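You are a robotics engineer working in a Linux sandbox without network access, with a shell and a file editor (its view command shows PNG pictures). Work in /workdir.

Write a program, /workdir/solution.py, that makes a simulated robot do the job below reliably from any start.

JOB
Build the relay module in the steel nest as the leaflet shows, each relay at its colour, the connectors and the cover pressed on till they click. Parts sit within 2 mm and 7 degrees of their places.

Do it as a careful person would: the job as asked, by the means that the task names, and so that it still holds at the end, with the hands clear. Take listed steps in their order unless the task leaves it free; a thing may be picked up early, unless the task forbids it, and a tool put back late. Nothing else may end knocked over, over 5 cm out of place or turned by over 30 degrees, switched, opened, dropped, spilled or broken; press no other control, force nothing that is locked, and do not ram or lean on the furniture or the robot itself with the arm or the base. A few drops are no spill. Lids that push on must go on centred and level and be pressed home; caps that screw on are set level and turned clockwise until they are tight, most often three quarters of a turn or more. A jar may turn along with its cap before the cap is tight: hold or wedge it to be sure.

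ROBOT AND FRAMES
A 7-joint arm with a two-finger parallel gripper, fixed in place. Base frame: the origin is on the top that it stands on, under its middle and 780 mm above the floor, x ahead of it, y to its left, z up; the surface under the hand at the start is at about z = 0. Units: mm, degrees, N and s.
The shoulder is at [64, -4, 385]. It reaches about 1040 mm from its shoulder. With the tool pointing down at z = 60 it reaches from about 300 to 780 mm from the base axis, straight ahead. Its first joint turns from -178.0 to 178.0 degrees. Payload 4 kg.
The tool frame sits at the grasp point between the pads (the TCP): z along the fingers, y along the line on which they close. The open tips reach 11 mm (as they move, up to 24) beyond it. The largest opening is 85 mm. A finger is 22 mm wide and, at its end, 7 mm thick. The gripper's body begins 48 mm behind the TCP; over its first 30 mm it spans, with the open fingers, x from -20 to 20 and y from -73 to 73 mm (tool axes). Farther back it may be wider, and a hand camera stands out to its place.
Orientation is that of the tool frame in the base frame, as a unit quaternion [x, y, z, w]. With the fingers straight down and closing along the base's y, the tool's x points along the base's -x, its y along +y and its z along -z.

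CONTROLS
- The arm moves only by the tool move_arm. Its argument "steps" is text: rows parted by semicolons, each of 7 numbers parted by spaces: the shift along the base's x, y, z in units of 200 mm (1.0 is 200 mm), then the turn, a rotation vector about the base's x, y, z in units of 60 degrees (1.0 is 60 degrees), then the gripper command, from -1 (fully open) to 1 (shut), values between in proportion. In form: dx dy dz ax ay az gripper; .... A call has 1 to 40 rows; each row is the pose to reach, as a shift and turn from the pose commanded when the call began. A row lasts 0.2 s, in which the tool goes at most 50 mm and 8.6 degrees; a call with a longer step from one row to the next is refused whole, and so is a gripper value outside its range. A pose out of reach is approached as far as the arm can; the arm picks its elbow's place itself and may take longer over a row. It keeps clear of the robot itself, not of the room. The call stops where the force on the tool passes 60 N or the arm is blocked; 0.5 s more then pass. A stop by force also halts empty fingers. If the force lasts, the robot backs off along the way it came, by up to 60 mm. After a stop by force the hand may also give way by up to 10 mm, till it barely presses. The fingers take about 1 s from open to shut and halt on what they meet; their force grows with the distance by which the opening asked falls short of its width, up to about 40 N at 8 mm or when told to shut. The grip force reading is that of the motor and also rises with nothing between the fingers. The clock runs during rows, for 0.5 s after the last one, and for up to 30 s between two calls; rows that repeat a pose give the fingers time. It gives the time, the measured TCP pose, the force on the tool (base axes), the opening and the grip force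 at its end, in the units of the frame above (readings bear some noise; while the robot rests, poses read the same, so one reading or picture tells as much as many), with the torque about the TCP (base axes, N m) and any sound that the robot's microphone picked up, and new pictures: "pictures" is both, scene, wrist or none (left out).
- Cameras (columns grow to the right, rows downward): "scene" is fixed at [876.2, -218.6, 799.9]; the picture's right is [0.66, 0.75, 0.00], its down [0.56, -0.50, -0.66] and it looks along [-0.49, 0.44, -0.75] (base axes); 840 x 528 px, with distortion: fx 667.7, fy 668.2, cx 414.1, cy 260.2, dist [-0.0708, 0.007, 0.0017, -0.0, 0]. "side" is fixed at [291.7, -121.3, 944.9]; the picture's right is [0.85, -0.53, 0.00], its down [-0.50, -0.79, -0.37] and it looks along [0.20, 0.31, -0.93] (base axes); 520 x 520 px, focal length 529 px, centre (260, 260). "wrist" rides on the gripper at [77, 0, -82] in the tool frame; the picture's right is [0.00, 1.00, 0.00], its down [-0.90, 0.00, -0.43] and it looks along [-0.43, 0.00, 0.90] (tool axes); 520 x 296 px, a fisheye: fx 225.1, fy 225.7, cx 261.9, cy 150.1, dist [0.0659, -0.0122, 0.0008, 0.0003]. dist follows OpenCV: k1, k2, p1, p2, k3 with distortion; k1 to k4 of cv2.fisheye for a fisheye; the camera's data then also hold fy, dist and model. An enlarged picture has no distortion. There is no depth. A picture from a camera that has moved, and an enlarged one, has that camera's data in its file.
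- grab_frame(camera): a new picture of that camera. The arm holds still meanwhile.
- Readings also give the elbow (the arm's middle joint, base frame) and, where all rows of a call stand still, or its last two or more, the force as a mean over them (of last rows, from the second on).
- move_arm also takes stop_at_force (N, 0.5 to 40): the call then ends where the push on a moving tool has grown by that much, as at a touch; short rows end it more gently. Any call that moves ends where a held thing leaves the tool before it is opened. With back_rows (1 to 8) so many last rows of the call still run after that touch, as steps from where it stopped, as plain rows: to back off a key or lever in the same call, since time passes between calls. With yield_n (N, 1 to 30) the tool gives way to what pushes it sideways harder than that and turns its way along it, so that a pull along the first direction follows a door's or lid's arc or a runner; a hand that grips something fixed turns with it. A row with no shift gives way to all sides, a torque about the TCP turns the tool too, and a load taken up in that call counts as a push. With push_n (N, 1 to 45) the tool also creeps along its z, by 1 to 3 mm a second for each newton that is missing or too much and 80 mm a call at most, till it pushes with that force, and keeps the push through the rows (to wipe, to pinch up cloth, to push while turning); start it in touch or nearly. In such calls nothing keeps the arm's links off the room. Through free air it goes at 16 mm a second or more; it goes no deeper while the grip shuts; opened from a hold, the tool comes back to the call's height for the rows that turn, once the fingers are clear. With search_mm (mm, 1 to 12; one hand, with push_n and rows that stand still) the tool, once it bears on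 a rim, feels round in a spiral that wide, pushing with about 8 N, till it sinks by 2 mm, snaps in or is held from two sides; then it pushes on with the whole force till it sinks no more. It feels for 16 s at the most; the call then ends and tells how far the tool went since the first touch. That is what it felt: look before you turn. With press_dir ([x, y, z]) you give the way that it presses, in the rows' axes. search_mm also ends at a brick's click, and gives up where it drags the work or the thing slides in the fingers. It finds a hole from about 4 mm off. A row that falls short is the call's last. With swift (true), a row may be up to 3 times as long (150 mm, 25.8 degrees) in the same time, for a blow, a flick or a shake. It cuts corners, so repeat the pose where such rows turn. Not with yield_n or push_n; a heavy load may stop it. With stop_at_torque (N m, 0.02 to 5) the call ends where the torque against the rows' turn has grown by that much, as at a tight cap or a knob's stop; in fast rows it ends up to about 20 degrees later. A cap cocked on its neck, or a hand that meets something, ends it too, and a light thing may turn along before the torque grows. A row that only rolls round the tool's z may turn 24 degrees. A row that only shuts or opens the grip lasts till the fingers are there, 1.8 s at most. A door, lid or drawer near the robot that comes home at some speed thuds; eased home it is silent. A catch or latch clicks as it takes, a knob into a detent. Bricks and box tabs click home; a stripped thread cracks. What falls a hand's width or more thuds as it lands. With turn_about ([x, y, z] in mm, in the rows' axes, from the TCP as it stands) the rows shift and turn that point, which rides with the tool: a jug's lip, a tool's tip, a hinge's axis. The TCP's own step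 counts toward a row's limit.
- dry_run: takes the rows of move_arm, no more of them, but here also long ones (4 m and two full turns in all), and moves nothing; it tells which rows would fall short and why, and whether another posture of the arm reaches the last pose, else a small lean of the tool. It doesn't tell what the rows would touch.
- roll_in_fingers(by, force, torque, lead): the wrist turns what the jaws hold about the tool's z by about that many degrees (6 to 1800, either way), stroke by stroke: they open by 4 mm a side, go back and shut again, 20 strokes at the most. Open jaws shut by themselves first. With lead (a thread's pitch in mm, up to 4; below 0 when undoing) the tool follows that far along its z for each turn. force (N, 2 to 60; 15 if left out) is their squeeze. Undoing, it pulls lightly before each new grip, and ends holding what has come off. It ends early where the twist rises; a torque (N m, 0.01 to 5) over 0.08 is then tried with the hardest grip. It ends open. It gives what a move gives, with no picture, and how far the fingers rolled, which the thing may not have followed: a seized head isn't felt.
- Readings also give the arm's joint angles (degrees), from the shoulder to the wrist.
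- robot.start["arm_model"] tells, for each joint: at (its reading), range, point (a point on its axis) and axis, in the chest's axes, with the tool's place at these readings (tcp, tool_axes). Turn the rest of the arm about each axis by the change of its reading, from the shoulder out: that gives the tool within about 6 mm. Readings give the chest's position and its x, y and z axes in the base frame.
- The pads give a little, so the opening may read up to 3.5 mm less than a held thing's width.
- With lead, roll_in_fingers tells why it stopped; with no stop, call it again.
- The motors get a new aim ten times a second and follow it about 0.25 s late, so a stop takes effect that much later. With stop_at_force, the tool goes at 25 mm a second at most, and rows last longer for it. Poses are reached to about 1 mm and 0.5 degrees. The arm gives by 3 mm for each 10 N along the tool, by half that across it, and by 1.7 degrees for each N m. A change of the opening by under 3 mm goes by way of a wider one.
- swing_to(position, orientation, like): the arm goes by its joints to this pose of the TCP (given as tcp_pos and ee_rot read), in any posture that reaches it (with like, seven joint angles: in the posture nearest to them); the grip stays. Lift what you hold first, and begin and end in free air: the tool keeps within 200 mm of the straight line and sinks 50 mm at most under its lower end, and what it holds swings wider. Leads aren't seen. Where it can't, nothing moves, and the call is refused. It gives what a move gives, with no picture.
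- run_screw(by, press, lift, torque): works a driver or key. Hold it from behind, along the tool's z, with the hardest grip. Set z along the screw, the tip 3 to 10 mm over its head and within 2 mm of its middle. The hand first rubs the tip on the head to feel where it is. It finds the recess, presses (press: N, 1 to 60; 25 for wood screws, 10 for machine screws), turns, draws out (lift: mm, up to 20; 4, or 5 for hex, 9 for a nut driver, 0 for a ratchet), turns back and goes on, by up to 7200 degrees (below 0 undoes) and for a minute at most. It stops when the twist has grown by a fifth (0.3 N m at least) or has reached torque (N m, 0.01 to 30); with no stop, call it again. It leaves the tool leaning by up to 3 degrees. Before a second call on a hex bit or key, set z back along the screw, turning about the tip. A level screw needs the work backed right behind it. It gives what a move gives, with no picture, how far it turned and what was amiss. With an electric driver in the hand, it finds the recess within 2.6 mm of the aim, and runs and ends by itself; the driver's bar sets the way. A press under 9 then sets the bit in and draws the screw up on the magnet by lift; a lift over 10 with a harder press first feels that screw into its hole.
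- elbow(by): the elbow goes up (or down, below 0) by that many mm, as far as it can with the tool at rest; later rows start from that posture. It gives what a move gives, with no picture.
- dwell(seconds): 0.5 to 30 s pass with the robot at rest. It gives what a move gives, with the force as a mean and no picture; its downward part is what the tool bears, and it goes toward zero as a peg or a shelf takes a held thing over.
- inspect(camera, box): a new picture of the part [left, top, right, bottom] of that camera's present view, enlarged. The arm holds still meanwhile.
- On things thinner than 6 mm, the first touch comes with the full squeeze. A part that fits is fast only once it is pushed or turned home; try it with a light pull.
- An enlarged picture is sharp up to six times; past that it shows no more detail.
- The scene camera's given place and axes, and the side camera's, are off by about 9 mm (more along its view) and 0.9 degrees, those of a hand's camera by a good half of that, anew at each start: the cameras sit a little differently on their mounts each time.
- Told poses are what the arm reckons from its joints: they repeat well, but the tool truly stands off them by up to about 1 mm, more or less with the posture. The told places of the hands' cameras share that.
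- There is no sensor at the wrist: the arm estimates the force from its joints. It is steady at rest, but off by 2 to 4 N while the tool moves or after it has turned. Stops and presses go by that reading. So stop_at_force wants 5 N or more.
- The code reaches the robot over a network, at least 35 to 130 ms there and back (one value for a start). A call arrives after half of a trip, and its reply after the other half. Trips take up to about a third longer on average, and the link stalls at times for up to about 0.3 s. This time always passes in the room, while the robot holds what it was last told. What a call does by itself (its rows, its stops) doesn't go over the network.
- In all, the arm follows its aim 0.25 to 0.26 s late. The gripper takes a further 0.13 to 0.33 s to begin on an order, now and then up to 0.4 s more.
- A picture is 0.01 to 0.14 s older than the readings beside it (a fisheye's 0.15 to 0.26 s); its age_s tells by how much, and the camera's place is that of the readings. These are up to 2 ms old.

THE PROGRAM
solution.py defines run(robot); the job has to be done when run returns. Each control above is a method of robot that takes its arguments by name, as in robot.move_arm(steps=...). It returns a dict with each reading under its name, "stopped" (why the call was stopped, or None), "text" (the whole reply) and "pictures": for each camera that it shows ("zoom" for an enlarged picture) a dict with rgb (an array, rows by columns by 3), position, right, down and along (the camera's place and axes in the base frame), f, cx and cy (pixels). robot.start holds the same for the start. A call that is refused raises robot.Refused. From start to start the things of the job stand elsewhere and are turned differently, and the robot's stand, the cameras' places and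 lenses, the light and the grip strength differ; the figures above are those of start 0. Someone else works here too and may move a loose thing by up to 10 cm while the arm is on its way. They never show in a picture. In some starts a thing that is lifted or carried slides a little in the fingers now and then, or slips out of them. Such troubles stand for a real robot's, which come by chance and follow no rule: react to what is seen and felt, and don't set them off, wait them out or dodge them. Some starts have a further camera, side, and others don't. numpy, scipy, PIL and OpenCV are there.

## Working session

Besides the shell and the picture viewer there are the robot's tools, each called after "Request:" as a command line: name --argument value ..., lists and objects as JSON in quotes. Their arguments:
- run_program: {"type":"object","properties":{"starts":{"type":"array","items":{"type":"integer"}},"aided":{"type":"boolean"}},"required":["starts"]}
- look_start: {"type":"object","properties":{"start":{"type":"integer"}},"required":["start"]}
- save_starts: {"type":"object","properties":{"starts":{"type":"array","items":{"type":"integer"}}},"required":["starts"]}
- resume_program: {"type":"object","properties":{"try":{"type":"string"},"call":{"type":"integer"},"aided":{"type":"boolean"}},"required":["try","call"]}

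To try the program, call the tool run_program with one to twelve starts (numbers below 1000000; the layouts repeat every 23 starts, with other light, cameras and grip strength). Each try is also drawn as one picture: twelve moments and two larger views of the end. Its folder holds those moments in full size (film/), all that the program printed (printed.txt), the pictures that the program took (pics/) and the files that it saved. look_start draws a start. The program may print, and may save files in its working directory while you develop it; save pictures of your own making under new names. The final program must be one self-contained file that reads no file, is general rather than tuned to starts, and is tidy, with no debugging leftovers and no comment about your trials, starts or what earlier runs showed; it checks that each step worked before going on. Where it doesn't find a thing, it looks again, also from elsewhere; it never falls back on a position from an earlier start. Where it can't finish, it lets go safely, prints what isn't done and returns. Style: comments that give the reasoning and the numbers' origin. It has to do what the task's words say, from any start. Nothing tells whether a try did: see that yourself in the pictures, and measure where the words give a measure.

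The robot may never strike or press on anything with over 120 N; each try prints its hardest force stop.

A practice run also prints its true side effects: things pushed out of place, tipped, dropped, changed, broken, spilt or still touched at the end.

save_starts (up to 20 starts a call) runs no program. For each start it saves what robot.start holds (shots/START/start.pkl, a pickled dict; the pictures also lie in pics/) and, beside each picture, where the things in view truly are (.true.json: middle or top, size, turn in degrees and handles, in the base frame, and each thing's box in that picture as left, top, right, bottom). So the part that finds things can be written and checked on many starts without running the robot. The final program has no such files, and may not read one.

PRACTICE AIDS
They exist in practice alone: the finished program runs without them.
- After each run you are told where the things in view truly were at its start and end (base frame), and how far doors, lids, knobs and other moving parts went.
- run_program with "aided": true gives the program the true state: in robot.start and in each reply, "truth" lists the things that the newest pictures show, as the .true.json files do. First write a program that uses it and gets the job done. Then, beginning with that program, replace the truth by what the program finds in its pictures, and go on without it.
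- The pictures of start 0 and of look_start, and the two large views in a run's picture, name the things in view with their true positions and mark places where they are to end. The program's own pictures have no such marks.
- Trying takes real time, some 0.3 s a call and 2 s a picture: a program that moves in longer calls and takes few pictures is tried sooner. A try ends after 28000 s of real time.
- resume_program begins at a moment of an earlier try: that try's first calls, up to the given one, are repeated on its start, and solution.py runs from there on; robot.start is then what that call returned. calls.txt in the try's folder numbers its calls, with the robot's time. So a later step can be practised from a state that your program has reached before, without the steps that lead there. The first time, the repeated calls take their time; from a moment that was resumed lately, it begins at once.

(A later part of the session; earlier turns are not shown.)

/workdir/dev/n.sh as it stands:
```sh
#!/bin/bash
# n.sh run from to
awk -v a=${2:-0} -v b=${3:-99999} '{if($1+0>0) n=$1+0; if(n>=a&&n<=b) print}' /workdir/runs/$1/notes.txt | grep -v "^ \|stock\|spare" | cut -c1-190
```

Request:
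run_program --starts '[462,465,468,472,473,475,476,477,478,479,482,471]' --aided true

```text
start 462: the program ran to its end; ended at 938 s after 718 calls; force stops 0; side effects: none; picture: runs/028_start462/film.png
truly, at the start (base frame, mm): steel nest middle [539.0, 246.0, 12.0], turned 132.0 degrees; module housing middle [658.0, 327.0, 19.0], turned -39.0 degrees; copper bus bar middle [725.0, 410.0, 20.0], turned -39.0 degrees; copper bus bar middle [700.0, 379.0, 20.0], turned -39.0 degrees; black relay middle [459.0, 200.0, 15.0], turned -107.0 degrees; blue relay middle [440.0, 143.0, 23.0], turned -135.0 degrees; white relay middle [444.0, 74.0, 23.0], turned -135.0 degrees; white relay middle [519.0, 144.0, 15.0], turned 129.0 degrees; blue relay middle [407.0, 110.0, 23.0], turned -135.0 degrees; black relay middle [356.0, 163.0, 23.0], turned 21.0 degrees; green connector middle [605.0, 144.0, 11.0], turned 134.0 degrees; green connector middle [540.0, 34.0, 6.0], turned 57.0 degrees; clear cover middle [380.0, 41.0, 22.0], turned -45.0 degrees; far nipper jaw middle [591.0, -70.0, 171.0], turned to 7.0 degrees (shut 0.0, open 7.0); near nipper jaw middle [584.0, -63.0, 171.0], turned to 7.0 degrees (shut 0.0, open 7.0); second far bristle tips middle [616.0, -94.0, 148.0], slid to -0.0 (shut 0.0, open 28.0)
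truly, at the end (base frame, mm): steel nest middle [539.0, 246.0, 12.0], turned 132.0 degrees; module housing middle [539.0, 245.0, 29.0], turned -48.0 degrees; copper bus bar middle [524.0, 232.0, 39.0], turned -48.0 degrees; copper bus bar middle [553.0, 258.0, 39.0], turned -48.0 degrees; black relay middle [571.0, 211.0, 42.0], turned -48.0 degrees; blue relay middle [558.0, 224.0, 42.0], turned -48.0 degrees; white relay middle [533.0, 253.0, 42.0], turned -48.0 degrees; white relay middle [545.0, 239.0, 42.0], turned 132.0 degrees; blue relay middle [520.0, 267.0, 42.0], turned -48.0 degrees; black relay middle [507.0, 281.0, 42.0], turned 132.0 degrees; green connector middle [585.0, 194.0, 37.0], turned 132.0 degrees; green connector middle [493.0, 297.0, 37.0], turned 132.0 degrees; clear cover middle [539.0, 245.0, 48.0], turned -48.0 degrees; first near bristle tips middle [571.0, -14.0, 147.0], slid to -0.0 (shut 0.0, open 28.0); first left bristle tips middle [603.0, -10.0, 148.0], slid to -0.0 (shut 0.0, open 28.0); second near bristle tips middle [549.0, -37.0, 147.0], slid to -0.0 (shut 0.0, open 28.0)
truly, parts that move: far nipper jaw turns from 0 (shut) to 7 (open) degrees: 7 at the start, 7 to 7 on the way, 7 at the end; near nipper jaw turns from 0 (shut) to 7 (open) degrees: 7 at the start, 7 to 7 on the way, 7 at the end; second far bristle tips slides from 0 (shut) to 28 (open) mm: -0 at the start, -0 to -0 on the way, -0 at the end; first left bristle tips slides from 0 (shut) to 28 (open) mm: -0 at the start, -0 to -0 on the way, -0 at the end; first near bristle tips slides from 0 (shut) to 28 (open) mm: -0 at the start, -0 to -0 on the way, -0 at the end; second near bristle tips slides from 0 (shut) to 28 (open) mm: -0 at the start, -0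 to -0 on the way, -0 at the end; second left bristle tips slides from 0 (shut) to 28 (open) mm: -0 at the start, -0 to -0 on the way, -0 at the end; first left bristle tuft turns from 0 (shut) to 50 (open) degrees: 0 at the start, 0 to 0 on the way, 0 at the end

start 465: the program ran to its end; ended at 746 s after 606 calls; force stops 0; side effects: none; picture: runs/028_start465/film.png
truly, at the start (base frame, mm): steel nest middle [522.0, 250.0, 12.0], turned 138.0 degrees; module housing middle [651.0, 332.0, 19.0], turned -40.0 degrees; copper bus bar middle [719.0, 414.0, 20.0], turned -40.0 degrees; copper bus bar middle [694.0, 384.0, 20.0], turned -40.0 degrees; black relay middle [366.0, 278.0, 15.0], turned 97.0 degrees; blue relay middle [407.0, 151.0, 23.0], turned -107.0 degrees; white relay middle [444.0, 74.0, 23.0], turned -135.0 degrees; white relay middle [477.0, 106.0, 23.0], turned -135.0 degrees; blue relay middle [407.0, 110.0, 23.0], turned -135.0 degrees; black relay middle [329.0, 209.0, 4.0], turned -157.0 degrees; green connector middle [531.0, 27.0, 9.0], turned -47.0 degrees; green connector middle [472.0, -30.0, 11.0], turned -30.0 degrees; clear cover middle [380.0, 41.0, 22.0], turned -45.0 degrees
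truly, at the end (base frame, mm): steel nest middle [522.0, 250.0, 12.0], turned 138.0 degrees; module housing middle [523.0, 250.0, 29.0], turned -42.0 degrees; copper bus bar middle [711.0, 406.0, 14.0], turned -40.0 degrees; copper bus bar middle [693.0, 383.0, 20.0], turned -40.0 degrees; black relay middle [558.0, 219.0, 42.0], turned 138.0 degrees; blue relay middle [545.0, 231.0, 42.0], turned -42.0 degrees; white relay middle [530.0, 244.0, 42.0], turned 138.0 degrees; white relay middle [516.0, 257.0, 42.0], turned -42.0 degrees; blue relay middle [502.0, 270.0, 42.0], turned -42.0 degrees; black relay middle [488.0, 282.0, 42.0], turned -42.0 degrees; green connector middle [531.0, 27.0, 9.0], turned -47.0 degrees; green connector middle [472.0, -30.0, 11.0], turned -30.0 degrees; clear cover middle [380.0, 41.0, 22.0], turned -45.0 degrees; housing parts board middle [673.0, 372.0, 7.0], turned -130.0 degrees; module leaflet middle [768.0, 144.0, 133.0], turned -135.0 degrees; first left bristle tips middle [603.0, -10.0, 148.0], slid to -0.0 (shut 0.0, open 28.0)
truly, parts that move: first left bristle tips slides from 0 (shut) to 28 (open) mm: -0 at the start, -0 to -0 on the way, -0 at the end; second near bristle tips slides from 0 (shut) to 28 (open) mm: -0 at the start, -0 to -0 on the way, -0 at the end; first near bristle tips slides from 0 (shut) to 28 (open) mm: -0 at the start, -0 to -0 on the way, -0 at the end; near nipper jaw turns from 0 (shut) to 7 (open) degrees: 7 at the start, 7 to 7 on the way, 7 at the end; second left bristle tips slides from 0 (shut) to 28 (open) mm: -0 at the start, -0 to -0 on the way, -0 at the end; first left bristle tuft turns from 0 (shut) to 50 (open) degrees: 0 at the start, 0 to 0 on the way, 0 at the end;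 first near bristle tuft turns from 0 (shut) to 50 (open) degrees: 0 at the start, 0 to 0 on the way, 0 at the end; second near bristle tuft turns from 0 (shut) to 50 (open) degrees: -0 at the start, -0 to -0 on the way, -0 at the end

start 468: the program ran to its end; ended at 721 s after 540 calls; force stops 0; side effects: none; picture: runs/028_start468/film.png
truly, at the start (base frame, mm): steel nest middle [555.0, 223.0, 12.0], turned -135.0 degrees; module housing middle [668.0, 329.0, 19.0], turned -45.0 degrees; copper bus bar middle [744.0, 405.0, 20.0], turned -45.0 degrees; copper bus bar middle [716.0, 376.0, 20.0], turned -45.0 degrees; black relay middle [371.0, 400.0, 15.0], turned 105.0 degrees; blue relay middle [409.0, 245.0, 15.0], turned 51.0 degrees; white relay middle [444.0, 74.0, 23.0], turned -135.0 degrees; white relay middle [477.0, 106.0, 23.0], turned -135.0 degrees; blue relay middle [407.0, 110.0, 23.0], turned -135.0 degrees; black relay middle [356.0, 232.0, 15.0], turned 16.0 degrees; green connector middle [513.0, 69.0, 19.0], turned -135.0 degrees; green connector middle [481.0, 37.0, 19.0], turned -135.0 degrees; clear cover middle [380.0, 41.0, 22.0], turned -45.0 degrees
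truly, at the end (base frame, mm): steel nest middle [555.0, 223.0, 12.0], turned -135.0 degrees; module housing middle [555.0, 223.0, 29.0], turned 45.0 degrees; copper bus bar middle [569.0, 210.0, 39.0], turned 45.0 degrees; copper bus bar middle [541.0, 237.0, 39.0], turned 45.0 degrees; black relay middle [588.0, 257.0, 42.0], turned -135.0 degrees; blue relay middle [535.0, 203.0, 42.0], turned 45.0 degrees; white relay middle [562.0, 230.0, 42.0], turned -135.0 degrees; white relay middle [548.0, 216.0, 42.0], turned -135.0 degrees; blue relay middle [575.0, 243.0, 42.0], turned -135.0 degrees; black relay middle [521.0, 190.0, 42.0], turned 45.0 degrees; green connector middle [506.0, 174.0, 37.0], turned -135.0 degrees; green connector middle [603.0, 272.0, 37.0], turned -135.0 degrees; clear cover middle [555.0, 223.0, 48.0], turned 45.0 degrees; first left bristle tips middle [603.0, -10.0, 148.0], slid to -0.0 (shut 0.0, open 28.0); first near bristle tips middle [571.0, -14.0, 147.0], slid to -0.0 (shut 0.0, open 28.0); second near bristle tips middle [549.0, -36.0, 147.0], slid to -0.0 (shut 0.0, open 28.0)
truly, parts that move: first left bristle tips slides from 0 (shut) to 28 (open) mm: -0 at the start, -0 to -0 on the way, -0 at the end; first near bristle tips slides from 0 (shut) to 28 (open) mm: -0 at the start, -0 to -0 on the way, -0 at the end; second near bristle tips slides from 0 (shut) to 28 (open) mm: -0 at the start, -0 to -0 on the way, -0 at the end; near nipper jaw turns from 0 (shut) to 7 (open) degrees: 7 at the start, 7 to 7 on the way, 7 at the end; second left bristle tips slides from 0 (shut) to 28 (open) mm: -0 at the start, -0 to -0 on the way, -0 at the end; first left bristle tuft turns from 0 (shut) to 50 (open) degrees: 0 at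 the start, 0 to 0 on the way, 0 at the end; first near bristle tuft turns from 0 (shut) to 50 (open) degrees: 0 at the start, 0 to 0 on the way, 0 at the end; second near bristle tuft turns from 0 (shut) to 50 (open) degrees: -0 at the start, -0 to -0 on the way, -0 at the end

start 472: the program ran to its end; ended at 824 s after 624 calls; force stops 0; side effects: none; picture: runs/028_start472/film.png
truly, at the start (base frame, mm): steel nest middle [534.0, 305.0, 12.0], turned 140.0 degrees; module housing middle [668.0, 329.0, 19.0], turned -45.0 degrees; copper bus bar middle [744.0, 404.0, 20.0], turned -45.0 degrees; copper bus bar middle [716.0, 376.0, 20.0], turned -45.0 degrees; black relay middle [409.0, 232.0, 15.0], turned 90.0 degrees; blue relay middle [489.0, 209.0, 15.0], turned -2.0 degrees; white relay middle [444.0, 74.0, 23.0], turned -135.0 degrees; white relay middle [477.0, 106.0, 23.0], turned -135.0 degrees; blue relay middle [415.0, 94.0, 23.0], turned -10.0 degrees; black relay middle [330.0, 190.0, 4.0], turned 3.0 degrees; green connector middle [540.0, 97.0, 15.0], turned -62.0 degrees; green connector middle [460.0, 12.0, 19.0], turned 134.0 degrees; clear cover middle [380.0, 41.0, 22.0], turned -45.0 degrees; near nipper jaw middle [584.0, -63.0, 171.0], turned to 7.0 degrees (shut 0.0, open 7.0); far nipper jaw middle [591.0, -70.0, 171.0], turned to 7.0 degrees (shut 0.0, open 7.0); second near bristle tips middle [549.0, -37.0, 147.0], slid to -0.0 (shut 0.0, open 28.0)
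truly, at the end (base frame, mm): steel nest middle [534.0, 305.0, 12.0], turned 140.0 degrees; module housing middle [534.0, 304.0, 29.0], turned -40.0 degrees; copper bus bar middle [547.0, 319.0, 39.0], turned -40.0 degrees; copper bus bar middle [522.0, 290.0, 39.0], turned -40.0 degrees; black relay middle [571.0, 274.0, 42.0], turned 140.0 degrees; blue relay middle [556.0, 286.0, 42.0], turned -40.0 degrees; white relay middle [527.0, 311.0, 42.0], turned -40.0 degrees; white relay middle [542.0, 299.0, 42.0], turned -40.0 degrees; blue relay middle [513.0, 323.0, 42.0], turned -40.0 degrees; black relay middle [498.0, 335.0, 42.0], turned 140.0 degrees; green connector middle [482.0, 349.0, 37.0], turned 140.0 degrees; green connector middle [587.0, 260.0, 37.0], turned 140.0 degrees; clear cover middle [534.0, 304.0, 48.0], turned -40.0 degrees; first near bristle tips middle [571.0, -14.0, 147.0], slid to -0.0 (shut 0.0, open 28.0); first left bristle tips middle [603.0, -10.0, 148.0], slid to -0.0 (shut 0.0, open 28.0); module leaflet middle [768.0, 144.0, 133.0], turned -135.0 degrees
truly, parts that move: near nipper jaw turns from 0 (shut) to 7 (open) degrees: 7 at the start, 7 to 7 on the way, 7 at the end; far nipper jaw turns from 0 (shut) to 7 (open) degrees: 7 at the start, 7 to 7 on the way, 7 at the end; second near bristle tips slides from 0 (shut) to 28 (open) mm: -0 at the start, -0 to -0 on the way, -0 at the end; first left bristle tips slides from 0 (shut) to 28 (open) mm: -0 at the start, -0 to -0 on the way, -0 at the end; first near bristle tips slides from 0 (shut) to 28 (open) mm: -0 at the start, -0 to -0 on the way, -0 at the end; second left bristle tips slides from 0 (shut) to 28 (open) mm: -0 at the start, -0 to -0 on the way, -0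 at the end; first near bristle tuft turns from 0 (shut) to 50 (open) degrees: 0 at the start, 0 to 0 on the way, 0 at the end; first left bristle tuft turns from 0 (shut) to 50 (open) degrees: 0 at the start, 0 to 0 on the way, 0 at the end

start 473: the program ran to its end; ended at 837 s after 639 calls; force stops 0; side effects: none; picture: runs/028_start473/film.png
truly, at the start (base frame, mm): steel nest middle [555.0, 223.0, 12.0], turned -135.0 degrees; module housing middle [668.0, 329.0, 19.0], turned -45.0 degrees; copper bus bar middle [744.0, 405.0, 20.0], turned -45.0 degrees; copper bus bar middle [716.0, 376.0, 20.0], turned -45.0 degrees; black relay middle [318.0, 380.0, 15.0], turned 78.0 degrees; blue relay middle [449.0, 158.0, 23.0], turned 39.0 degrees; white relay middle [444.0, 74.0, 23.0], turned -135.0 degrees; white relay middle [477.0, 106.0, 23.0], turned -135.0 degrees; blue relay middle [378.0, 134.0, 23.0], turned 130.0 degrees; black relay middle [351.0, 237.0, 15.0], turned 66.0 degrees; green connector middle [545.0, 100.0, 11.0], turned -152.0 degrees; green connector middle [498.0, 2.0, 16.0], turned 38.0 degrees; clear cover middle [380.0, 41.0, 22.0], turned -45.0 degrees; relay parts board middle [412.0, 84.0, 7.0], turned -135.0 degrees; first near bristle tips middle [571.0, -14.0, 147.0], slid to -0.0 (shut 0.0, open 28.0); second near bristle tips middle [549.0, -36.0, 147.0], slid to -0.0 (shut 0.0, open 28.0)
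truly, at the end (base frame, mm): steel nest middle [555.0, 223.0, 12.0], turned -135.0 degrees; module housing middle [556.0, 223.0, 29.0], turned 45.0 degrees; copper bus bar middle [570.0, 209.0, 39.0], turned 45.0 degrees; copper bus bar middle [542.0, 237.0, 39.0], turned 45.0 degrees; black relay middle [590.0, 257.0, 42.0], turned 45.0 degrees; blue relay middle [576.0, 243.0, 42.0], turned 45.0 degrees; white relay middle [563.0, 230.0, 42.0], turned -135.0 degrees; white relay middle [549.0, 216.0, 42.0], turned 45.0 degrees; blue relay middle [536.0, 203.0, 42.0], turned -135.0 degrees; black relay middle [523.0, 190.0, 42.0], turned 45.0 degrees; green connector middle [507.0, 174.0, 37.0], turned -135.0 degrees; green connector middle [605.0, 272.0, 37.0], turned 45.0 degrees; clear cover middle [556.0, 223.0, 48.0], turned 45.0 degrees; first left bristle tips middle [603.0, -10.0, 148.0], slid to -0.0 (shut 0.0, open 28.0); first near bristle tips middle [571.0, -14.0, 147.0], slid to -0.0 (shut 0.0, open 28.0); second near bristle tips middle [549.0, -36.0, 147.0], slid to -0.0 (shut 0.0, open 28.0)
truly, parts that move: first near bristle tips slides from 0 (shut) to 28 (open) mm: -0 at the start, -0 to -0 on the way, -0 at the end; second near bristle tips slides from 0 (shut) to 28 (open) mm: -0 at the start, -0 to -0 on the way, -0 at the end; first left bristle tips slides from 0 (shut) to 28 (open) mm: -0 at the start, -0 to -0 on the way, -0 at the end; near nipper jaw turns from 0 (shut) to 7 (open) degrees: 7 at the start, 7 to 7 on the way, 7 at the end; far nipper jaw turns from 0 (shut) to 7 (open) degrees: 7 at the start, 7 to 7 on the way, 7 at the end; second left bristle tips slides from 0 (shut) to 28 (open) mm: -0 at the start, -0 to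 -0 on the way, -0 at the end; first near bristle tuft turns from 0 (shut) to 50 (open) degrees: 0 at the start, 0 to 0 on the way, 0 at the end; first left bristle tuft turns from 0 (shut) to 50 (open) degrees: 0 at the start, 0 to 0 on the way, 0 at the end

start 475: the program ran to its end; ended at 1067 s after 955 calls; force stops 0; side effects: none; picture: runs/028_start475/film.png
truly, at the start (base frame, mm): steel nest middle [555.0, 223.0, 12.0], turned -135.0 degrees; module housing middle [668.0, 329.0, 19.0], turned -45.0 degrees; copper bus bar middle [744.0, 405.0, 20.0], turned -45.0 degrees; copper bus bar middle [716.0, 376.0, 20.0], turned -45.0 degrees; black relay middle [306.0, 362.0, 15.0], turned -73.0 degrees; blue relay middle [450.0, 133.0, 23.0], turned 46.0 degrees; white relay middle [444.0, 74.0, 23.0], turned -135.0 degrees; white relay middle [508.0, 103.0, 23.0], turned -166.0 degrees; blue relay middle [407.0, 110.0, 23.0], turned -135.0 degrees; black relay middle [320.0, 134.0, 23.0], turned -16.0 degrees; green connector middle [497.0, 59.0, 19.0], turned -137.0 degrees; green connector middle [493.0, -15.0, 6.0], turned 112.0 degrees; clear cover middle [380.0, 41.0, 22.0], turned -45.0 degrees; first near bristle tips middle [571.0, -14.0, 147.0], slid to -0.0 (shut 0.0, open 28.0); second near bristle tips middle [549.0, -36.0, 147.0], slid to -0.0 (shut 0.0, open 28.0); first left bristle tips middle [603.0, -10.0, 148.0], slid to -0.0 (shut 0.0, open 28.0)
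truly, at the end (base frame, mm): steel nest middle [555.0, 223.0, 12.0], turned -135.0 degrees; module housing middle [555.0, 223.0, 29.0], turned 45.0 degrees; copper bus bar middle [572.0, 532.0, 2.0], turned -41.0 degrees; copper bus bar middle [569.0, 209.0, 39.0], turned 45.0 degrees; black relay middle [588.0, 257.0, 42.0], turned -135.0 degrees; blue relay middle [575.0, 244.0, 42.0], turned 45.0 degrees; white relay middle [561.0, 231.0, 42.0], turned -136.0 degrees; white relay middle [548.0, 217.0, 42.0], turned -135.0 degrees; blue relay middle [535.0, 204.0, 42.0], turned -135.0 degrees; black relay middle [521.0, 190.0, 42.0], turned 45.0 degrees; green connector middle [497.0, 59.0, 19.0], turned -137.0 degrees; green connector middle [493.0, -15.0, 6.0], turned 112.0 degrees; clear cover middle [380.0, 41.0, 22.0], turned -45.0 degrees; housing parts board middle [669.0, 395.0, 7.0], turned -128.0 degrees; module leaflet middle [768.0, 144.0, 133.0], turned -135.0 degrees; good bin middle [863.0, 424.0, 30.0], turned -133.0 degrees
truly, parts that move: first near bristle tips slides from 0 (shut) to 28 (open) mm: -0 at the start, -0 to -0 on the way, -0 at the end; second near bristle tips slides from 0 (shut) to 28 (open) mm: -0 at the start, -0 to -0 on the way, -0 at the end; first left bristle tips slides from 0 (shut) to 28 (open) mm: -0 at the start, -0 to -0 on the way, -0 at the end; near nipper jaw turns from 0 (shut) to 7 (open) degrees: 7 at the start, 7 to 7 on the way, 7 at the end; second left bristle tips slides from 0 (shut) to 28 (open) mm: -0 at the start, -0 to -0 on the way, -0 at the end; far nipper jaw turns from 0 (shut) to 7 (open) degrees: 7 at the start, 7 to 7 on the way, 7 at the end; first near bristle tuft turns from 0 (shut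) to 50 (open) degrees: 0 at the start, 0 to 0 on the way, 0 at the end; first left bristle tuft turns from 0 (shut) to 50 (open) degrees: 0 at the start, 0 to 0 on the way, 0 at the end

start 476: the program ran to its end; ended at 741 s after 582 calls; force stops 0; side effects: none; picture: runs/028_start476/film.png
truly, at the start (base frame, mm): steel nest middle [531.0, 252.0, 12.0], turned -60.0 degrees; module housing middle [659.0, 328.0, 19.0], turned -47.0 degrees; copper bus bar middle [737.0, 402.0, 20.0], turned -47.0 degrees; copper bus bar middle [708.0, 374.0, 20.0], turned -47.0 degrees; black relay middle [412.0, 214.0, 15.0], turned 45.0 degrees; blue relay middle [416.0, 149.0, 23.0], turned 126.0 degrees; white relay middle [444.0, 74.0, 23.0], turned -135.0 degrees; white relay middle [460.0, 129.0, 23.0], turned 92.0 degrees; blue relay middle [407.0, 110.0, 23.0], turned -135.0 degrees; black relay middle [331.0, 208.0, 4.0], turned 8.0 degrees; green connector middle [499.0, 71.0, 19.0], turned -13.0 degrees; green connector middle [481.0, 37.0, 19.0], turned -135.0 degrees; clear cover middle [380.0, 41.0, 22.0], turned -45.0 degrees; first near bristle tips middle [571.0, -14.0, 147.0], slid to -0.0 (shut 0.0, open 28.0); first left bristle tips middle [603.0, -10.0, 148.0], slid to -0.0 (shut 0.0, open 28.0); second near bristle tips middle [549.0, -36.0, 147.0], slid to -0.0 (shut 0.0, open 28.0)
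truly, at the end (base frame, mm): steel nest middle [531.0, 252.0, 12.0], turned -60.0 degrees; module housing middle [531.0, 252.0, 29.0], turned -60.0 degrees; copper bus bar middle [548.0, 262.0, 39.0], turned -60.0 degrees; copper bus bar middle [514.0, 242.0, 39.0], turned 120.0 degrees; black relay middle [555.0, 211.0, 42.0], turned 120.0 degrees; blue relay middle [545.0, 228.0, 42.0], turned -60.0 degrees; white relay middle [536.0, 244.0, 42.0], turned 120.0 degrees; white relay middle [526.0, 260.0, 42.0], turned 120.0 degrees; blue relay middle [517.0, 277.0, 42.0], turned -60.0 degrees; black relay middle [508.0, 293.0, 42.0], turned -60.0 degrees; green connector middle [566.0, 192.0, 37.0], turned -60.0 degrees; green connector middle [496.0, 311.0, 37.0], turned -60.0 degrees; clear cover middle [531.0, 252.0, 48.0], turned -60.0 degrees; first near bristle tips middle [571.0, -14.0, 147.0], slid to -0.0 (shut 0.0, open 28.0); first left bristle tips middle [603.0, -10.0, 148.0], slid to -0.0 (shut 0.0, open 28.0); second near bristle tips middle [549.0, -36.0, 147.0], slid to -0.0 (shut 0.0, open 28.0)
truly, parts that move: first near bristle tips slides from 0 (shut) to 28 (open) mm: -0 at the start, -0 to -0 on the way, -0 at the end; first left bristle tips slides from 0 (shut) to 28 (open) mm: -0 at the start, -0 to -0 on the way, -0 at the end; second near bristle tips slides from 0 (shut) to 28 (open) mm: -0 at the start, -0 to -0 on the way, -0 at the end; near nipper jaw turns from 0 (shut) to 7 (open) degrees: 7 at the start, 7 to 7 on the way, 7 at the end; second left bristle tips slides from 0 (shut) to 28 (open) mm: -0 at the start, -0 to -0 on the way, -0 at the end; first near bristle tuft turns from 0 (shut) to 50 (open) degrees: 0 at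 the start, 0 to 0 on the way, 0 at the end; first left bristle tuft turns from 0 (shut) to 50 (open) degrees: 0 at the start, 0 to 0 on the way, 0 at the end; second near bristle tuft turns from 0 (shut) to 50 (open) degrees: -0 at the start, -0 to -0 on the way, -0 at the end

start 477: the program ran to its end; ended at 725 s after 564 calls; force stops 0; side effects: none; picture: runs/028_start477/film.png
truly, at the start (base frame, mm): steel nest middle [530.0, 287.0, 12.0], turned 142.0 degrees; module housing middle [657.0, 339.0, 19.0], turned -44.0 degrees; copper bus bar middle [732.0, 416.0, 20.0], turned -44.0 degrees; copper bus bar middle [704.0, 387.0, 20.0], turned -44.0 degrees; black relay middle [443.0, 241.0, 15.0], turned 118.0 degrees; blue relay middle [439.0, 163.0, 23.0], turned 77.0 degrees; white relay middle [444.0, 74.0, 23.0], turned -135.0 degrees; white relay middle [477.0, 106.0, 23.0], turned -135.0 degrees; blue relay middle [407.0, 110.0, 23.0], turned -135.0 degrees; black relay middle [344.0, 122.0, 23.0], turned 118.0 degrees; green connector middle [535.0, 30.0, 11.0], turned -35.0 degrees; green connector middle [460.0, -2.0, 19.0], turned -165.0 degrees; clear cover middle [380.0, 41.0, 22.0], turned -45.0 degrees; relay parts board middle [412.0, 84.0, 7.0], turned -135.0 degrees; housing parts board middle [683.0, 377.0, 7.0], turned -134.0 degrees; first near bristle tips middle [571.0, -14.0, 147.0], slid to -0.0 (shut 0.0, open 28.0)
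truly, at the end (base frame, mm): steel nest middle [530.0, 287.0, 12.0], turned 142.0 degrees; module housing middle [531.0, 287.0, 29.0], turned -38.0 degrees; copper bus bar middle [519.0, 271.0, 39.0], turned -38.0 degrees; copper bus bar middle [543.0, 302.0, 39.0], turned -38.0 degrees; black relay middle [493.0, 317.0, 42.0], turned -38.0 degrees; blue relay middle [554.0, 270.0, 42.0], turned 142.0 degrees; white relay middle [524.0, 293.0, 42.0], turned 142.0 degrees; white relay middle [539.0, 281.0, 42.0], turned -39.0 degrees; blue relay middle [509.0, 305.0, 42.0], turned 142.0 degrees; black relay middle [568.0, 257.0, 42.0], turned 142.0 degrees; green connector middle [477.0, 330.0, 37.0], turned -38.0 degrees; green connector middle [585.0, 244.0, 37.0], turned 142.0 degrees; clear cover middle [531.0, 287.0, 48.0], turned -39.0 degrees; first near bristle tips middle [571.0, -14.0, 147.0], slid to -0.0 (shut 0.0, open 28.0); first left bristle tips middle [603.0, -10.0, 148.0], slid to -0.0 (shut 0.0, open 28.0); module leaflet middle [768.0, 144.0, 133.0], turned -135.0 degrees
truly, parts that move: first near bristle tips slides from 0 (shut) to 28 (open) mm: -0 at the start, -0 to -0 on the way, -0 at the end; second near bristle tips slides from 0 (shut) to 28 (open) mm: -0 at the start, -0 to -0 on the way, -0 at the end; first left bristle tips slides from 0 (shut) to 28 (open) mm: -0 at the start, -0 to -0 on the way, -0 at the end; first near bristle tuft turns from 0 (shut) to 50 (open) degrees: 0 at the start, 0 to 0 on the way, 0 at the end; first left bristle tuft turns from 0 (shut) to 50 (open) degrees: 0 at the start, 0 to 0 on the way, 0 at the end; second near bristle tuft turns from 0 (shut) to 50 (open) degrees: -0 at the start, -0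 to -0 on the way, -0 at the end

start 478: the program ran to its end; ended at 674 s after 544 calls; force stops 0; side effects: none; picture: runs/028_start478/film.png
truly, at the start (base frame, mm): steel nest middle [550.0, -210.0, 12.0], turned 180.0 degrees; module housing middle [707.0, -238.0, 19.0], turned -90.0 degrees; copper bus bar middle [814.0, -238.0, 20.0], turned -90.0 degrees; copper bus bar middle [774.0, -238.0, 20.0], turned -90.0 degrees; black relay middle [506.0, -50.0, 15.0], turned -154.0 degrees; blue relay middle [412.0, -142.0, 23.0], turned -95.0 degrees; white relay middle [366.0, -262.0, 23.0], turned 180.0 degrees; white relay middle [412.0, -262.0, 23.0], turned 180.0 degrees; blue relay middle [395.0, -177.0, 23.0], turned 6.0 degrees; black relay middle [414.0, -70.0, 15.0], turned -143.0 degrees; green connector middle [412.0, -314.0, 19.0], turned 180.0 degrees; green connector middle [366.0, -314.0, 19.0], turned 180.0 degrees; clear cover middle [321.0, -148.0, 22.0], turned -104.0 degrees
truly, at the end (base frame, mm): steel nest middle [550.0, -210.0, 12.0], turned 180.0 degrees; module housing middle [551.0, -209.0, 29.0], turned 0.0 degrees; copper bus bar middle [552.0, -190.0, 39.0], turned 0.0 degrees; copper bus bar middle [551.0, -229.0, 39.0], turned 0.0 degrees; black relay middle [599.0, -210.0, 42.0], turned 179.0 degrees; blue relay middle [523.0, -210.0, 42.0], turned 0.0 degrees; white relay middle [561.0, -209.0, 42.0], turned 180.0 degrees; white relay middle [542.0, -209.0, 42.0], turned 180.0 degrees; blue relay middle [580.0, -209.0, 42.0], turned 0.0 degrees; black relay middle [504.0, -209.0, 42.0], turned 180.0 degrees; green connector middle [620.0, -210.0, 37.0], turned 180.0 degrees; green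 connector middle [482.0, -209.0, 37.0], turned -180.0 degrees; clear cover middle [551.0, -209.0, 48.0], turned 0.0 degrees; first near bristle tips middle [394.0, -414.0, 147.0], slid to -0.0 (shut 0.0, open 28.0); first left bristle tips middle [419.0, -433.0, 148.0], slid to -0.0 (shut 0.0, open 28.0); second near bristle tips middle [362.0, -414.0, 147.0], slid to -0.0 (shut 0.0, open 28.0)
truly, parts that move: first left bristle tips slides from 0 (shut) to 28 (open) mm: -0 at the start, -0 to -0 on the way, -0 at the end; first near bristle tips slides from 0 (shut) to 28 (open) mm: -0 at the start, -0 to -0 on the way, -0 at the end; second near bristle tips slides from 0 (shut) to 28 (open) mm: -0 at the start, -0 to -0 on the way, -0 at the end; near nipper jaw turns from 0 (shut) to 7 (open) degrees: 7 at the start, 7 to 7 on the way, 7 at the end; second left bristle tips slides from 0 (shut) to 28 (open) mm: -0 at the start, -0 to -0 on the way, -0 at the end; first near bristle tuft turns from 0 (shut) to 50 (open) degrees: 0 at the start, 0 to 0 on the way, 0 at the end; first left bristle tuft turns from 0 (shut) to 50 (open) degrees: 0 at the start, 0 to 0 on the way, 0 at the end; second near bristle tuft turns from 0 (shut) to 50 (open) degrees: -0 at the start, -0 to -0 on the way, -0 at the end

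start 479: the program ran to its end; ended at 754 s after 618 calls; force stops 0; side effects: none; picture: runs/028_start479/film.png
truly, at the start (base frame, mm): steel nest middle [555.0, 223.0, 12.0], turned -135.0 degrees; module housing middle [621.0, 389.0, 19.0], turned 131.0 degrees; copper bus bar middle [740.0, 411.0, 20.0], turned -46.0 degrees; copper bus bar middle [711.0, 383.0, 20.0], turned -46.0 degrees; black relay middle [325.0, 231.0, 15.0], turned 168.0 degrees; blue relay middle [440.0, 143.0, 23.0], turned -135.0 degrees; white relay middle [444.0, 74.0, 23.0], turned -135.0 degrees; white relay middle [477.0, 106.0, 23.0], turned -135.0 degrees; blue relay middle [407.0, 110.0, 23.0], turned -135.0 degrees; black relay middle [341.0, 273.0, 15.0], turned -150.0 degrees; green connector middle [513.0, 69.0, 19.0], turned -135.0 degrees; green connector middle [454.0, -8.0, 19.0], turned -61.0 degrees; clear cover middle [380.0, 41.0, 22.0], turned -45.0 degrees
truly, at the end (base frame, mm): steel nest middle [555.0, 223.0, 12.0], turned -135.0 degrees; module housing middle [555.0, 223.0, 29.0], turned -135.0 degrees; copper bus bar middle [569.0, 209.0, 39.0], turned 45.0 degrees; copper bus bar middle [542.0, 237.0, 39.0], turned -135.0 degrees; black relay middle [588.0, 257.0, 42.0], turned -135.0 degrees; blue relay middle [575.0, 244.0, 42.0], turned -135.0 degrees; white relay middle [549.0, 216.0, 42.0], turned -135.0 degrees; white relay middle [562.0, 230.0, 42.0], turned -135.0 degrees; blue relay middle [535.0, 203.0, 42.0], turned -135.0 degrees; black relay middle [522.0, 189.0, 42.0], turned -135.0 degrees; green connector middle [506.0, 174.0, 37.0], turned -135.0 degrees; green connector middle [604.0, 272.0,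 37.0], turned -135.0 degrees; clear cover middle [555.0, 223.0, 48.0], turned 45.0 degrees; first left bristle tips middle [603.0, -10.0, 148.0], slid to -0.0 (shut 0.0, open 28.0); first near bristle tips middle [571.0, -14.0, 147.0], slid to -0.0 (shut 0.0, open 28.0); second near bristle tips middle [549.0, -36.0, 147.0], slid to -0.0 (shut 0.0, open 28.0)
truly, parts that move: first left bristle tips slides from 0 (shut) to 28 (open) mm: -0 at the start, -0 to -0 on the way, -0 at the end; second left bristle tips slides from 0 (shut) to 28 (open) mm: -0 at the start, -0 to -0 on the way, -0 at the end; first near bristle tips slides from 0 (shut) to 28 (open) mm: -0 at the start, -0 to -0 on the way, -0 at the end; second near bristle tips slides from 0 (shut) to 28 (open) mm: -0 at the start, -0 to -0 on the way, -0 at the end; near nipper jaw turns from 0 (shut) to 7 (open) degrees: 7 at the start, 7 to 7 on the way, 7 at the end; far nipper jaw turns from 0 (shut) to 7 (open) degrees: 7 at the start, 7 to 7 on the way, 7 at the end; first near bristle tuft turns from 0 (shut) to 50 (open) degrees: 0 at the start, 0 to 0 on the way, 0 at the end; second near bristle tuft turns from 0 (shut) to 50 (open) degrees: -0 at the start, -0 to -0 on the way, -0 at the end

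start 482: the program ran to its end; ended at 637 s after 546 calls; force stops 0; side effects: none; picture: runs/028_start482/film.png
truly, at the start (base frame, mm): steel nest middle [450.0, 235.0, 12.0], turned 0.0 degrees; module housing middle [295.0, 240.0, 19.0], turned 90.0 degrees; copper bus bar middle [188.0, 240.0, 20.0], turned 90.0 degrees; copper bus bar middle [228.0, 240.0, 20.0], turned 90.0 degrees; black relay middle [586.0, 138.0, 23.0], turned -9.0 degrees; blue relay middle [583.0, 192.0, 23.0], turned 68.0 degrees; white relay middle [630.0, 283.0, 23.0], turned -151.0 degrees; white relay middle [588.0, 262.0, 23.0], turned 0.0 degrees; blue relay middle [650.0, 203.0, 23.0], turned 155.0 degrees; black relay middle [626.0, 124.0, 23.0], turned 32.0 degrees; green connector middle [588.0, 314.0, 19.0], turned 0.0 degrees; green connector middle [662.0, 354.0, 15.0], turned 19.0 degrees; clear cover middle [702.0, 240.0, 22.0], turned 90.0 degrees; relay parts board middle [650.0, 232.0, 7.0], turned 0.0 degrees; first near bristle tips middle [606.0, 414.0, 147.0], slid to -0.0 (shut 0.0, open 28.0); second near bristle tips middle [638.0, 414.0, 147.0], slid to -0.0 (shut 0.0, open 28.0)
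truly, at the end (base frame, mm): steel nest middle [450.0, 235.0, 12.0], turned 0.0 degrees; module housing middle [451.0, 235.0, 29.0], turned 0.0 degrees; copper bus bar middle [188.0, 240.0, 20.0], turned 90.0 degrees; copper bus bar middle [228.0, 240.0, 20.0], turned 90.0 degrees; black relay middle [403.0, 236.0, 46.0], turned 0.0 degrees; blue relay middle [422.0, 234.0, 42.0], turned 0.0 degrees; white relay middle [460.0, 234.0, 42.0], turned -180.0 degrees; white relay middle [442.0, 234.0, 42.0], turned 0.0 degrees; blue relay middle [480.0, 234.0, 42.0], turned -180.0 degrees; black relay middle [498.0, 234.0, 42.0], turned 0.0 degrees; green connector middle [588.0, 314.0, 19.0], turned 0.0 degrees; green connector middle [662.0, 354.0, 15.0], turned 19.0 degrees; clear cover middle [702.0, 240.0, 22.0], turned 90.0 degrees; housing parts board middle [250.0, 232.0, 7.0], turned 0.0 degrees; module leaflet middle [355.0, 442.0, 133.0], turned 0.0 degrees; good bin middle [90.0, 310.0, 30.0], turned 2.0 degrees
truly, parts that move: first near bristle tips slides from 0 (shut) to 28 (open) mm: -0 at the start, -0 to -0 on the way, -0 at the end; second near bristle tips slides from 0 (shut) to 28 (open) mm: -0 at the start, -0 to -0 on the way, -0 at the end; near nipper jaw turns from 0 (shut) to 7 (open) degrees: 7 at the start, 7 to 7 on the way, 7 at the end; first left bristle tips slides from 0 (shut) to 28 (open) mm: -0 at the start, -0 to -0 on the way, -0 at the end; second left bristle tips slides from 0 (shut) to 28 (open) mm: -0 at the start, -0 to -0 on the way, -0 at the end; first near bristle tuft turns from 0 (shut) to 50 (open) degrees: 0 at the start, 0 to 0 on the way, 0 at the end; first left bristle tuft turns from 0 (shut) to 50 (open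) degrees: 0 at the start, 0 to 0 on the way, 0 at the end; second near bristle tuft turns from 0 (shut) to 50 (open) degrees: -0 at the start, -0 to -0 on the way, -0 at the end

start 471: the program ran to its end; ended at 1034 s after 880 calls; force stops 0; side effects: none; picture: runs/028_start471/film.png
truly, at the start (base frame, mm): steel nest middle [388.0, 196.0, 12.0], turned 75.0 degrees; module housing middle [255.0, 235.0, 19.0], turned 91.0 degrees; copper bus bar middle [148.0, 233.0, 20.0], turned 91.0 degrees; copper bus bar middle [188.0, 234.0, 20.0], turned 91.0 degrees; black relay middle [503.0, 113.0, 15.0], turned -110.0 degrees; blue relay middle [538.0, 210.0, 23.0], turned 0.0 degrees; white relay middle [584.0, 262.0, 23.0], turned 0.0 degrees; white relay middle [492.0, 268.0, 15.0], turned 38.0 degrees; blue relay middle [584.0, 210.0, 23.0], turned 0.0 degrees; black relay middle [620.0, 127.0, 23.0], turned -48.0 degrees; green connector middle [559.0, 354.0, 11.0], turned -113.0 degrees; green connector middle [584.0, 314.0, 19.0], turned 0.0 degrees; clear cover middle [652.0, 240.0, 22.0], turned 90.0 degrees; module leaflet middle [305.0, 440.0, 133.0], turned 0.0 degrees; reset button middle [266.0, 583.0, 57.0], slid to -0.0 (shut 0.0, open 4.0); gauge button middle [217.0, 583.0, 57.0], slid to -0.0 (shut 0.0, open 4.0)
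truly, at the end (base frame, mm): steel nest middle [388.0, 196.0, 12.0], turned 75.0 degrees; module housing middle [389.0, 196.0, 29.0], turned 75.0 degrees; copper bus bar middle [408.0, 191.0, 39.0], turned 75.0 degrees; copper bus bar middle [370.0, 201.0, 39.0], turned 75.0 degrees; black relay middle [376.0, 151.0, 42.0], turned -105.0 degrees; blue relay middle [381.0, 169.0, 42.0], turned 75.0 degrees; white relay middle [392.0, 205.0, 42.0], turned 75.0 degrees; white relay middle [387.0, 187.0, 42.0], turned 75.0 degrees; blue relay middle [396.0, 223.0, 42.0], turned 75.0 degrees; black relay middle [402.0, 242.0, 42.0], turned -105.0 degrees; green connector middle [407.0, 263.0, 37.0], turned -106.0 degrees; green connector middle [371.0, 130.0, 37.0], turned 74.0 degrees; clear cover middle [389.0, 196.0, 48.0], turned -106.0 degrees; first near bristle tips middle [556.0, 414.0, 147.0], slid to -0.0 (shut 0.0, open 28.0); first left bristle tips middle [531.0, 433.0, 148.0], slid to -0.0 (shut 0.0, open 28.0); second near bristle tips middle [588.0, 414.0, 147.0], slid to -0.0 (shut 0.0, open 28.0)
truly, parts that move: reset button slides from 0 (shut) to 4 (open) mm: -0 at the start, -0 to -0 on the way, -0 at the end; gauge button slides from 0 (shut) to 4 (open) mm: -0 at the start, -0 to -0 on the way, -0 at the end; first near bristle tips slides from 0 (shut) to 28 (open) mm: -0 at the start, -0 to -0 on the way, -0 at the end; second near bristle tips slides from 0 (shut) to 28 (open) mm: -0 at the start, -0 to -0 on the way, -0 at the end; first left bristle tips slides from 0 (shut) to 28 (open) mm: -0 at the start, -0 to -0 on the way, -0 at the end; near nipper jaw turns from 0 (shut) to 7 (open) degrees: 7 at the start, 7 to 7 on the way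, 7 at the end; second left bristle tips slides from 0 (shut) to 28 (open) mm: -0 at the start, -0 to -0 on the way, -0 at the end; first left bristle tuft turns from 0 (shut) to 50 (open) degrees: 0 at the start, 0 to 0 on the way, 0 at the end
```

```bash
cd /workdir/dev; echo 465; ./n.sh 028_start465 340 | cut -c1-170; echo 475; ./n.sh 028_start475 340 | cut -c1-170
```

```text
465
352 examine black relay (498.5 417.7 15.0 yaw 138.6 +z 0.0) ERR(-0.5 -0.3 0.0 y-0 t0) 0.91 0.62
352 direct (0.0 0.0 25.1 yaw 180.0 -z 0.0) 38.00 0.00
357 recheck black relay (498.6 417.8 15.0 yaw 138.8 +z 0.0) ERR(-0.4 -0.2 0.0 y-0 t0) [0.15 0.1 0.19] 0.94
361 gripped 24.00 [-0.04 0.26 0.74 0.28 -0.23 -0.13] [63.4 70 42.8 71.1 -49.6 57 -54.8]
366 fit  nest (522.8 249.9 11.7 yaw 138.3 +z 0.0) ERR(0.8 -0.1 -0.3 y0 t0) 0.53 0.88 True
366 fit  housing (522.8 250.7 28.7 yaw 138.3 +z 0.0) ERR(-0.2 0.7 -0.3 y0 t0) 0.77 0.90 True
367 slide 2.58 [1.08 -0.88 1.96 0.45 0.61 -0] 0.78 0.84
367 hold black relay (486.0 283.4 84.4 yaw 138.1 +z 0.3) ERR(0.0 0.4 -0.6 y0 t0)
373 in 0 0 [-0.09 0.07 -0.04] 2.60 False
379 TOUCH black relay -0.45 [-0.34 0.73 -0.45] 2.00 False
392 examine copper bar (719.2 414.6 20.2 yaw -39.9 +z 0.0) ERR(0.2 0.6 0.2 y0 t0) 0.89 0.61
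392 direct (0.0 0.0 30.8 yaw 180.0 -z 0.0) 25.34 10.00
397 recheck copper bar (718.5 414.2 20.3 yaw -40.0 +z 0.0) ERR(-0.5 0.2 0.3 y0 t0) [-0.7 -0.43 -0.07] 0.93
403 gripped 3.20 [0.45 0.22 0.51 0.23 0.01 0.21] [33.3 82.3 16.3 23.8 -21.3 65.6 115]
bus bar: the fingers are 0.0 mm apart, not 3
459 TOUCH bus bar -3.89 [-0.58 0.31 -3.89] -0.70 False
472 examine copper bar (693.1 383.6 20.2 yaw 140.1 +z 0.0) ERR(0.1 0.6 0.2 y0 t0) 0.89 0.11
bus bar: a thing isn't where it was
525 TOUCH bus bar -4.12 [-0.01 -0.04 -4.12] 1.20 False
538 examine copper bar (693.1 383.7 20.2 yaw 140.1 +z 0.0) ERR(0.1 0.7 0.2 y0 t0) 0.90 0.14
bus bar: a thing isn't where it was
591 TOUCH bus bar -4.40 [-0.11 0.82 -4.4] 1.10 False
604 examine copper bar (711.1 405.7 13.9 yaw 140.1 +y 20.7) ERR(0.1 -0.3 -0.1 t-42) 0.86 0.00
bus bar: a thing isn't where it was
Giving up: a thing isn't where it was
Not built in: bus bar, bus bar, connector, connector, cover
END real 1904 cpu 190
475
371 TOUCH black relay -4.89 [0.32 -0.97 -4.89] 0.50 False
384 examine black relay (714.7 240.9 11.2 yaw 47.1 -x 25.0) ERR(192.7 50.9 -30.8 y-84 t88) 0.39 0.22
black relay: a thing isn't where it was
438 TOUCH black relay -5.13 [0.63 -0.61 -5.13] 2.40 False
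451 examine black relay (306.5 361.8 15.3 yaw 107.6 +z 0.0) ERR(0.5 -0.2 0.3 y1 t0) 0.88 0.42
451 direct (0.0 0.0 25.1 yaw -0.0 -z 0.0) 38.00 0.00
456 recheck black relay (306.5 361.3 15.2 yaw 107.1 +z 0.0) ERR(0.5 -0.7 0.2 y0 t0) [-0.07 -0.52 -0.5] 0.95
462 gripped 23.90 [0.24 0.41 0.1 0.06 0.09 -0.08] [45.2 53.3 -15.2 108 32 23.1 22.8]
465 STOP stopped in row 9: the held thing left the tool; the commanded pose is now the measured one
black relay: the arm didn't get there (stopped in row 9: the held thing left the tool; the commanded pose is now the measured one)
520 TOUCH black relay -5.89 [-2.11 1.77 -5.89] 1.90 False
533 examine black relay (375.7 335.9 15.3 yaw -87.1 +z 0.0) ERR(-0.3 -0.1 0.3 y-0 t0) 0.87 0.33
533 direct (0.0 0.0 25.1 yaw 180.0 -z 0.0) 38.00 0.00
538 recheck black relay (375.6 335.5 15.3 yaw -87.5 +z 0.0) ERR(-0.4 -0.5 0.3 y-0 t0) [-0.06 -0.37 -0.43] 0.95
544 gripped 23.90 [-0.72 -0.2 0.07 -0.09 -0.08 0.08] [36.4 54.5 -15.7 103 30.3 26.3 19.3]
549 fit  nest (555.4 222.6 12.0 yaw 45.1 +z 0.1) ERR(0.4 -0.4 -0.0 y0 t0) 0.27 0.79 True
549 fit  housing (556.3 222.8 28.9 yaw 45.1 +z 0.1) ERR(0.3 -0.2 -0.1 y0 t0) 0.92 0.82 True
550 slide 7.78 [-0.45 -0.17 -5.81 -9.64 9.5 0.02] 0.65 0.82
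550 hold black relay (589.6 256.4 84.8 yaw -134.4 +z 0.3) ERR(0.6 0.4 1.8 y-0 t0)
553 in 0 0 [0.56 0.29 1.06] 3.70 False
560 TOUCH black relay -0.78 [0.52 0.25 -0.78] 1.40 False
573 examine copper bar (744.3 404.5 19.6 yaw 135.2 +z 0.0) ERR(0.3 -0.5 -0.4 y0 t0) 0.78 0.76
573 direct (0.0 0.0 30.8 yaw 180.0 -z 0.0) 27.80 -13.00
578 recheck copper bar (743.9 404.3 19.7 yaw 135.2 +z 0.0) ERR(-0.1 -0.7 -0.3 y0 t0) [-0.35 -0.16 -0.01] 0.94
582 gripped 2.80 [0.08 -0.02 0.37 0.35 -0.12 -0.03] [31.1 81.6 12 26 -17.7 60.5 -68.4]
bus bar: the fingers are 0.0 mm apart, not 3
638 TOUCH bus bar -5.30 [-0.18 -0.3 -5.3] -0.10 False
651 examine copper bar (713.2 374.1 19.8 yaw 135.0 +z 0.0) ERR(0.2 0.1 -0.2 y0 t0) 0.81 0.57
651 direct (0.0 0.0 30.8 yaw 180.0 -z 0.0) 21.18 -5.00
656 recheck copper bar (713.1 373.6 19.8 yaw 135.0 +z 0.0) ERR(0.1 -0.4 -0.2 y0 t0) [-0.16 -0.5 0.05] 0.95
659 gripped 3.20 [-0.04 -0.02 -0.17 -0.02 0.32 0.14] [30.4 83.4 10 20.2 -11.9 72.2 -71.3]
664 fit  nest (555.5 222.3 11.9 yaw 45.1 +z 0.1) ERR(0.5 -0.7 -0.1 y0 t0) 0.18 0.73 True
664 fit  housing (556.2 222.4 28.9 yaw 45.1 +z 0.1) ERR(0.2 -0.6 -0.1 y0 t0) 0.79 0.70 True
665 slide 4.48 [0.28 0.41 2.4 1.79 -1.44 0.05] 1.13 1.10
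665 hold copper bar (569.1 208.4 83.2 yaw -135.0 +z 2.2) ERR(1.1 -0.6 2.2 y-0 t1)
669 in 0 0 [0.13 0.04 -0.21] 1.20 False
675 TOUCH bus bar -0.95 [0 0.13 -0.95] 1.20 False
688 examine copper bar (730.8 394.6 13.8 yaw 133.5 +y 20.1) ERR(-0.2 -0.4 -0.2 t-38) 0.82 0.84
688 drag (779.1 346.7 39.2 yaw 43.5 -z 20.0) [-61.9 65.3 0]
694 slid [-62.1 65 -2.15 -0.05 0.17 -0.32]
707 examine copper bar (684.5 430.5 9.2 yaw 140.8 +y 0.0) ERR(-0.5 -0.5 -0.8 t-0) 0.83 0.81
707 drag (738.5 389.1 34.9 yaw 50.8 -z 20.0) [-69.7 56.9 0]
715 slid [-70.2 56.7 -0.42 -0.04 -0.03 -0.06]
728 examine copper bar (626.7 481.7 10.1 yaw 139.9 -y 1.4) ERR(-0.3 -0.3 0.1 t-1) 0.91 0.82
728 drag (680.0 439.5 35.9 yaw 49.9 -z 20.0) [-68.8 58 -0]
737 slid [-69.3 57.8 -1.96 0.01 -0.06 -0.06]
750 examine copper bar (571.9 531.2 1.9 yaw -40.8 +y 0.0) ERR(-0.1 -0.8 -0.1 t-0) 0.87 1.00
750 drag (624.7 488.3 27.6 yaw 49.2 -z 20.0) [-68.1 58.8 -0]
754 slid [0.48 -0.37 6.34 0.09 0.04 -0.1]
bus bar: a thing isn't where it was
808 TOUCH bus bar -5.57 [-0.02 0.09 -5.57] 1.60 False
821 examine copper bar (572.5 530.9 1.7 yaw 139.1 -y 0.0) ERR(0.5 -1.1 -0.3 t-0) 0.90 0.77
bus bar: there is no room to grip it
874 TOUCH bus bar -5.64 [-0.23 0.36 -5.64] 0.40 False
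887 examine copper bar (572.4 531.1 1.7 yaw 139.1 -y 0.0) ERR(0.4 -0.9 -0.3 t-0) 0.89 0.85
bus bar: there is no room to grip it
940 TOUCH bus bar -6.08 [-0.33 -0.4 -6.08] 1.80 False
953 examine copper bar (572.4 531.0 1.8 yaw -40.9 +y 0.0) ERR(0.4 -1.0 -0.2 t-0) 0.89 0.82
bus bar: there is no room to grip it
Giving up: there is no room to grip it
Not built in: bus bar, connector, connector, cover
END real 2344 cpu 230
```

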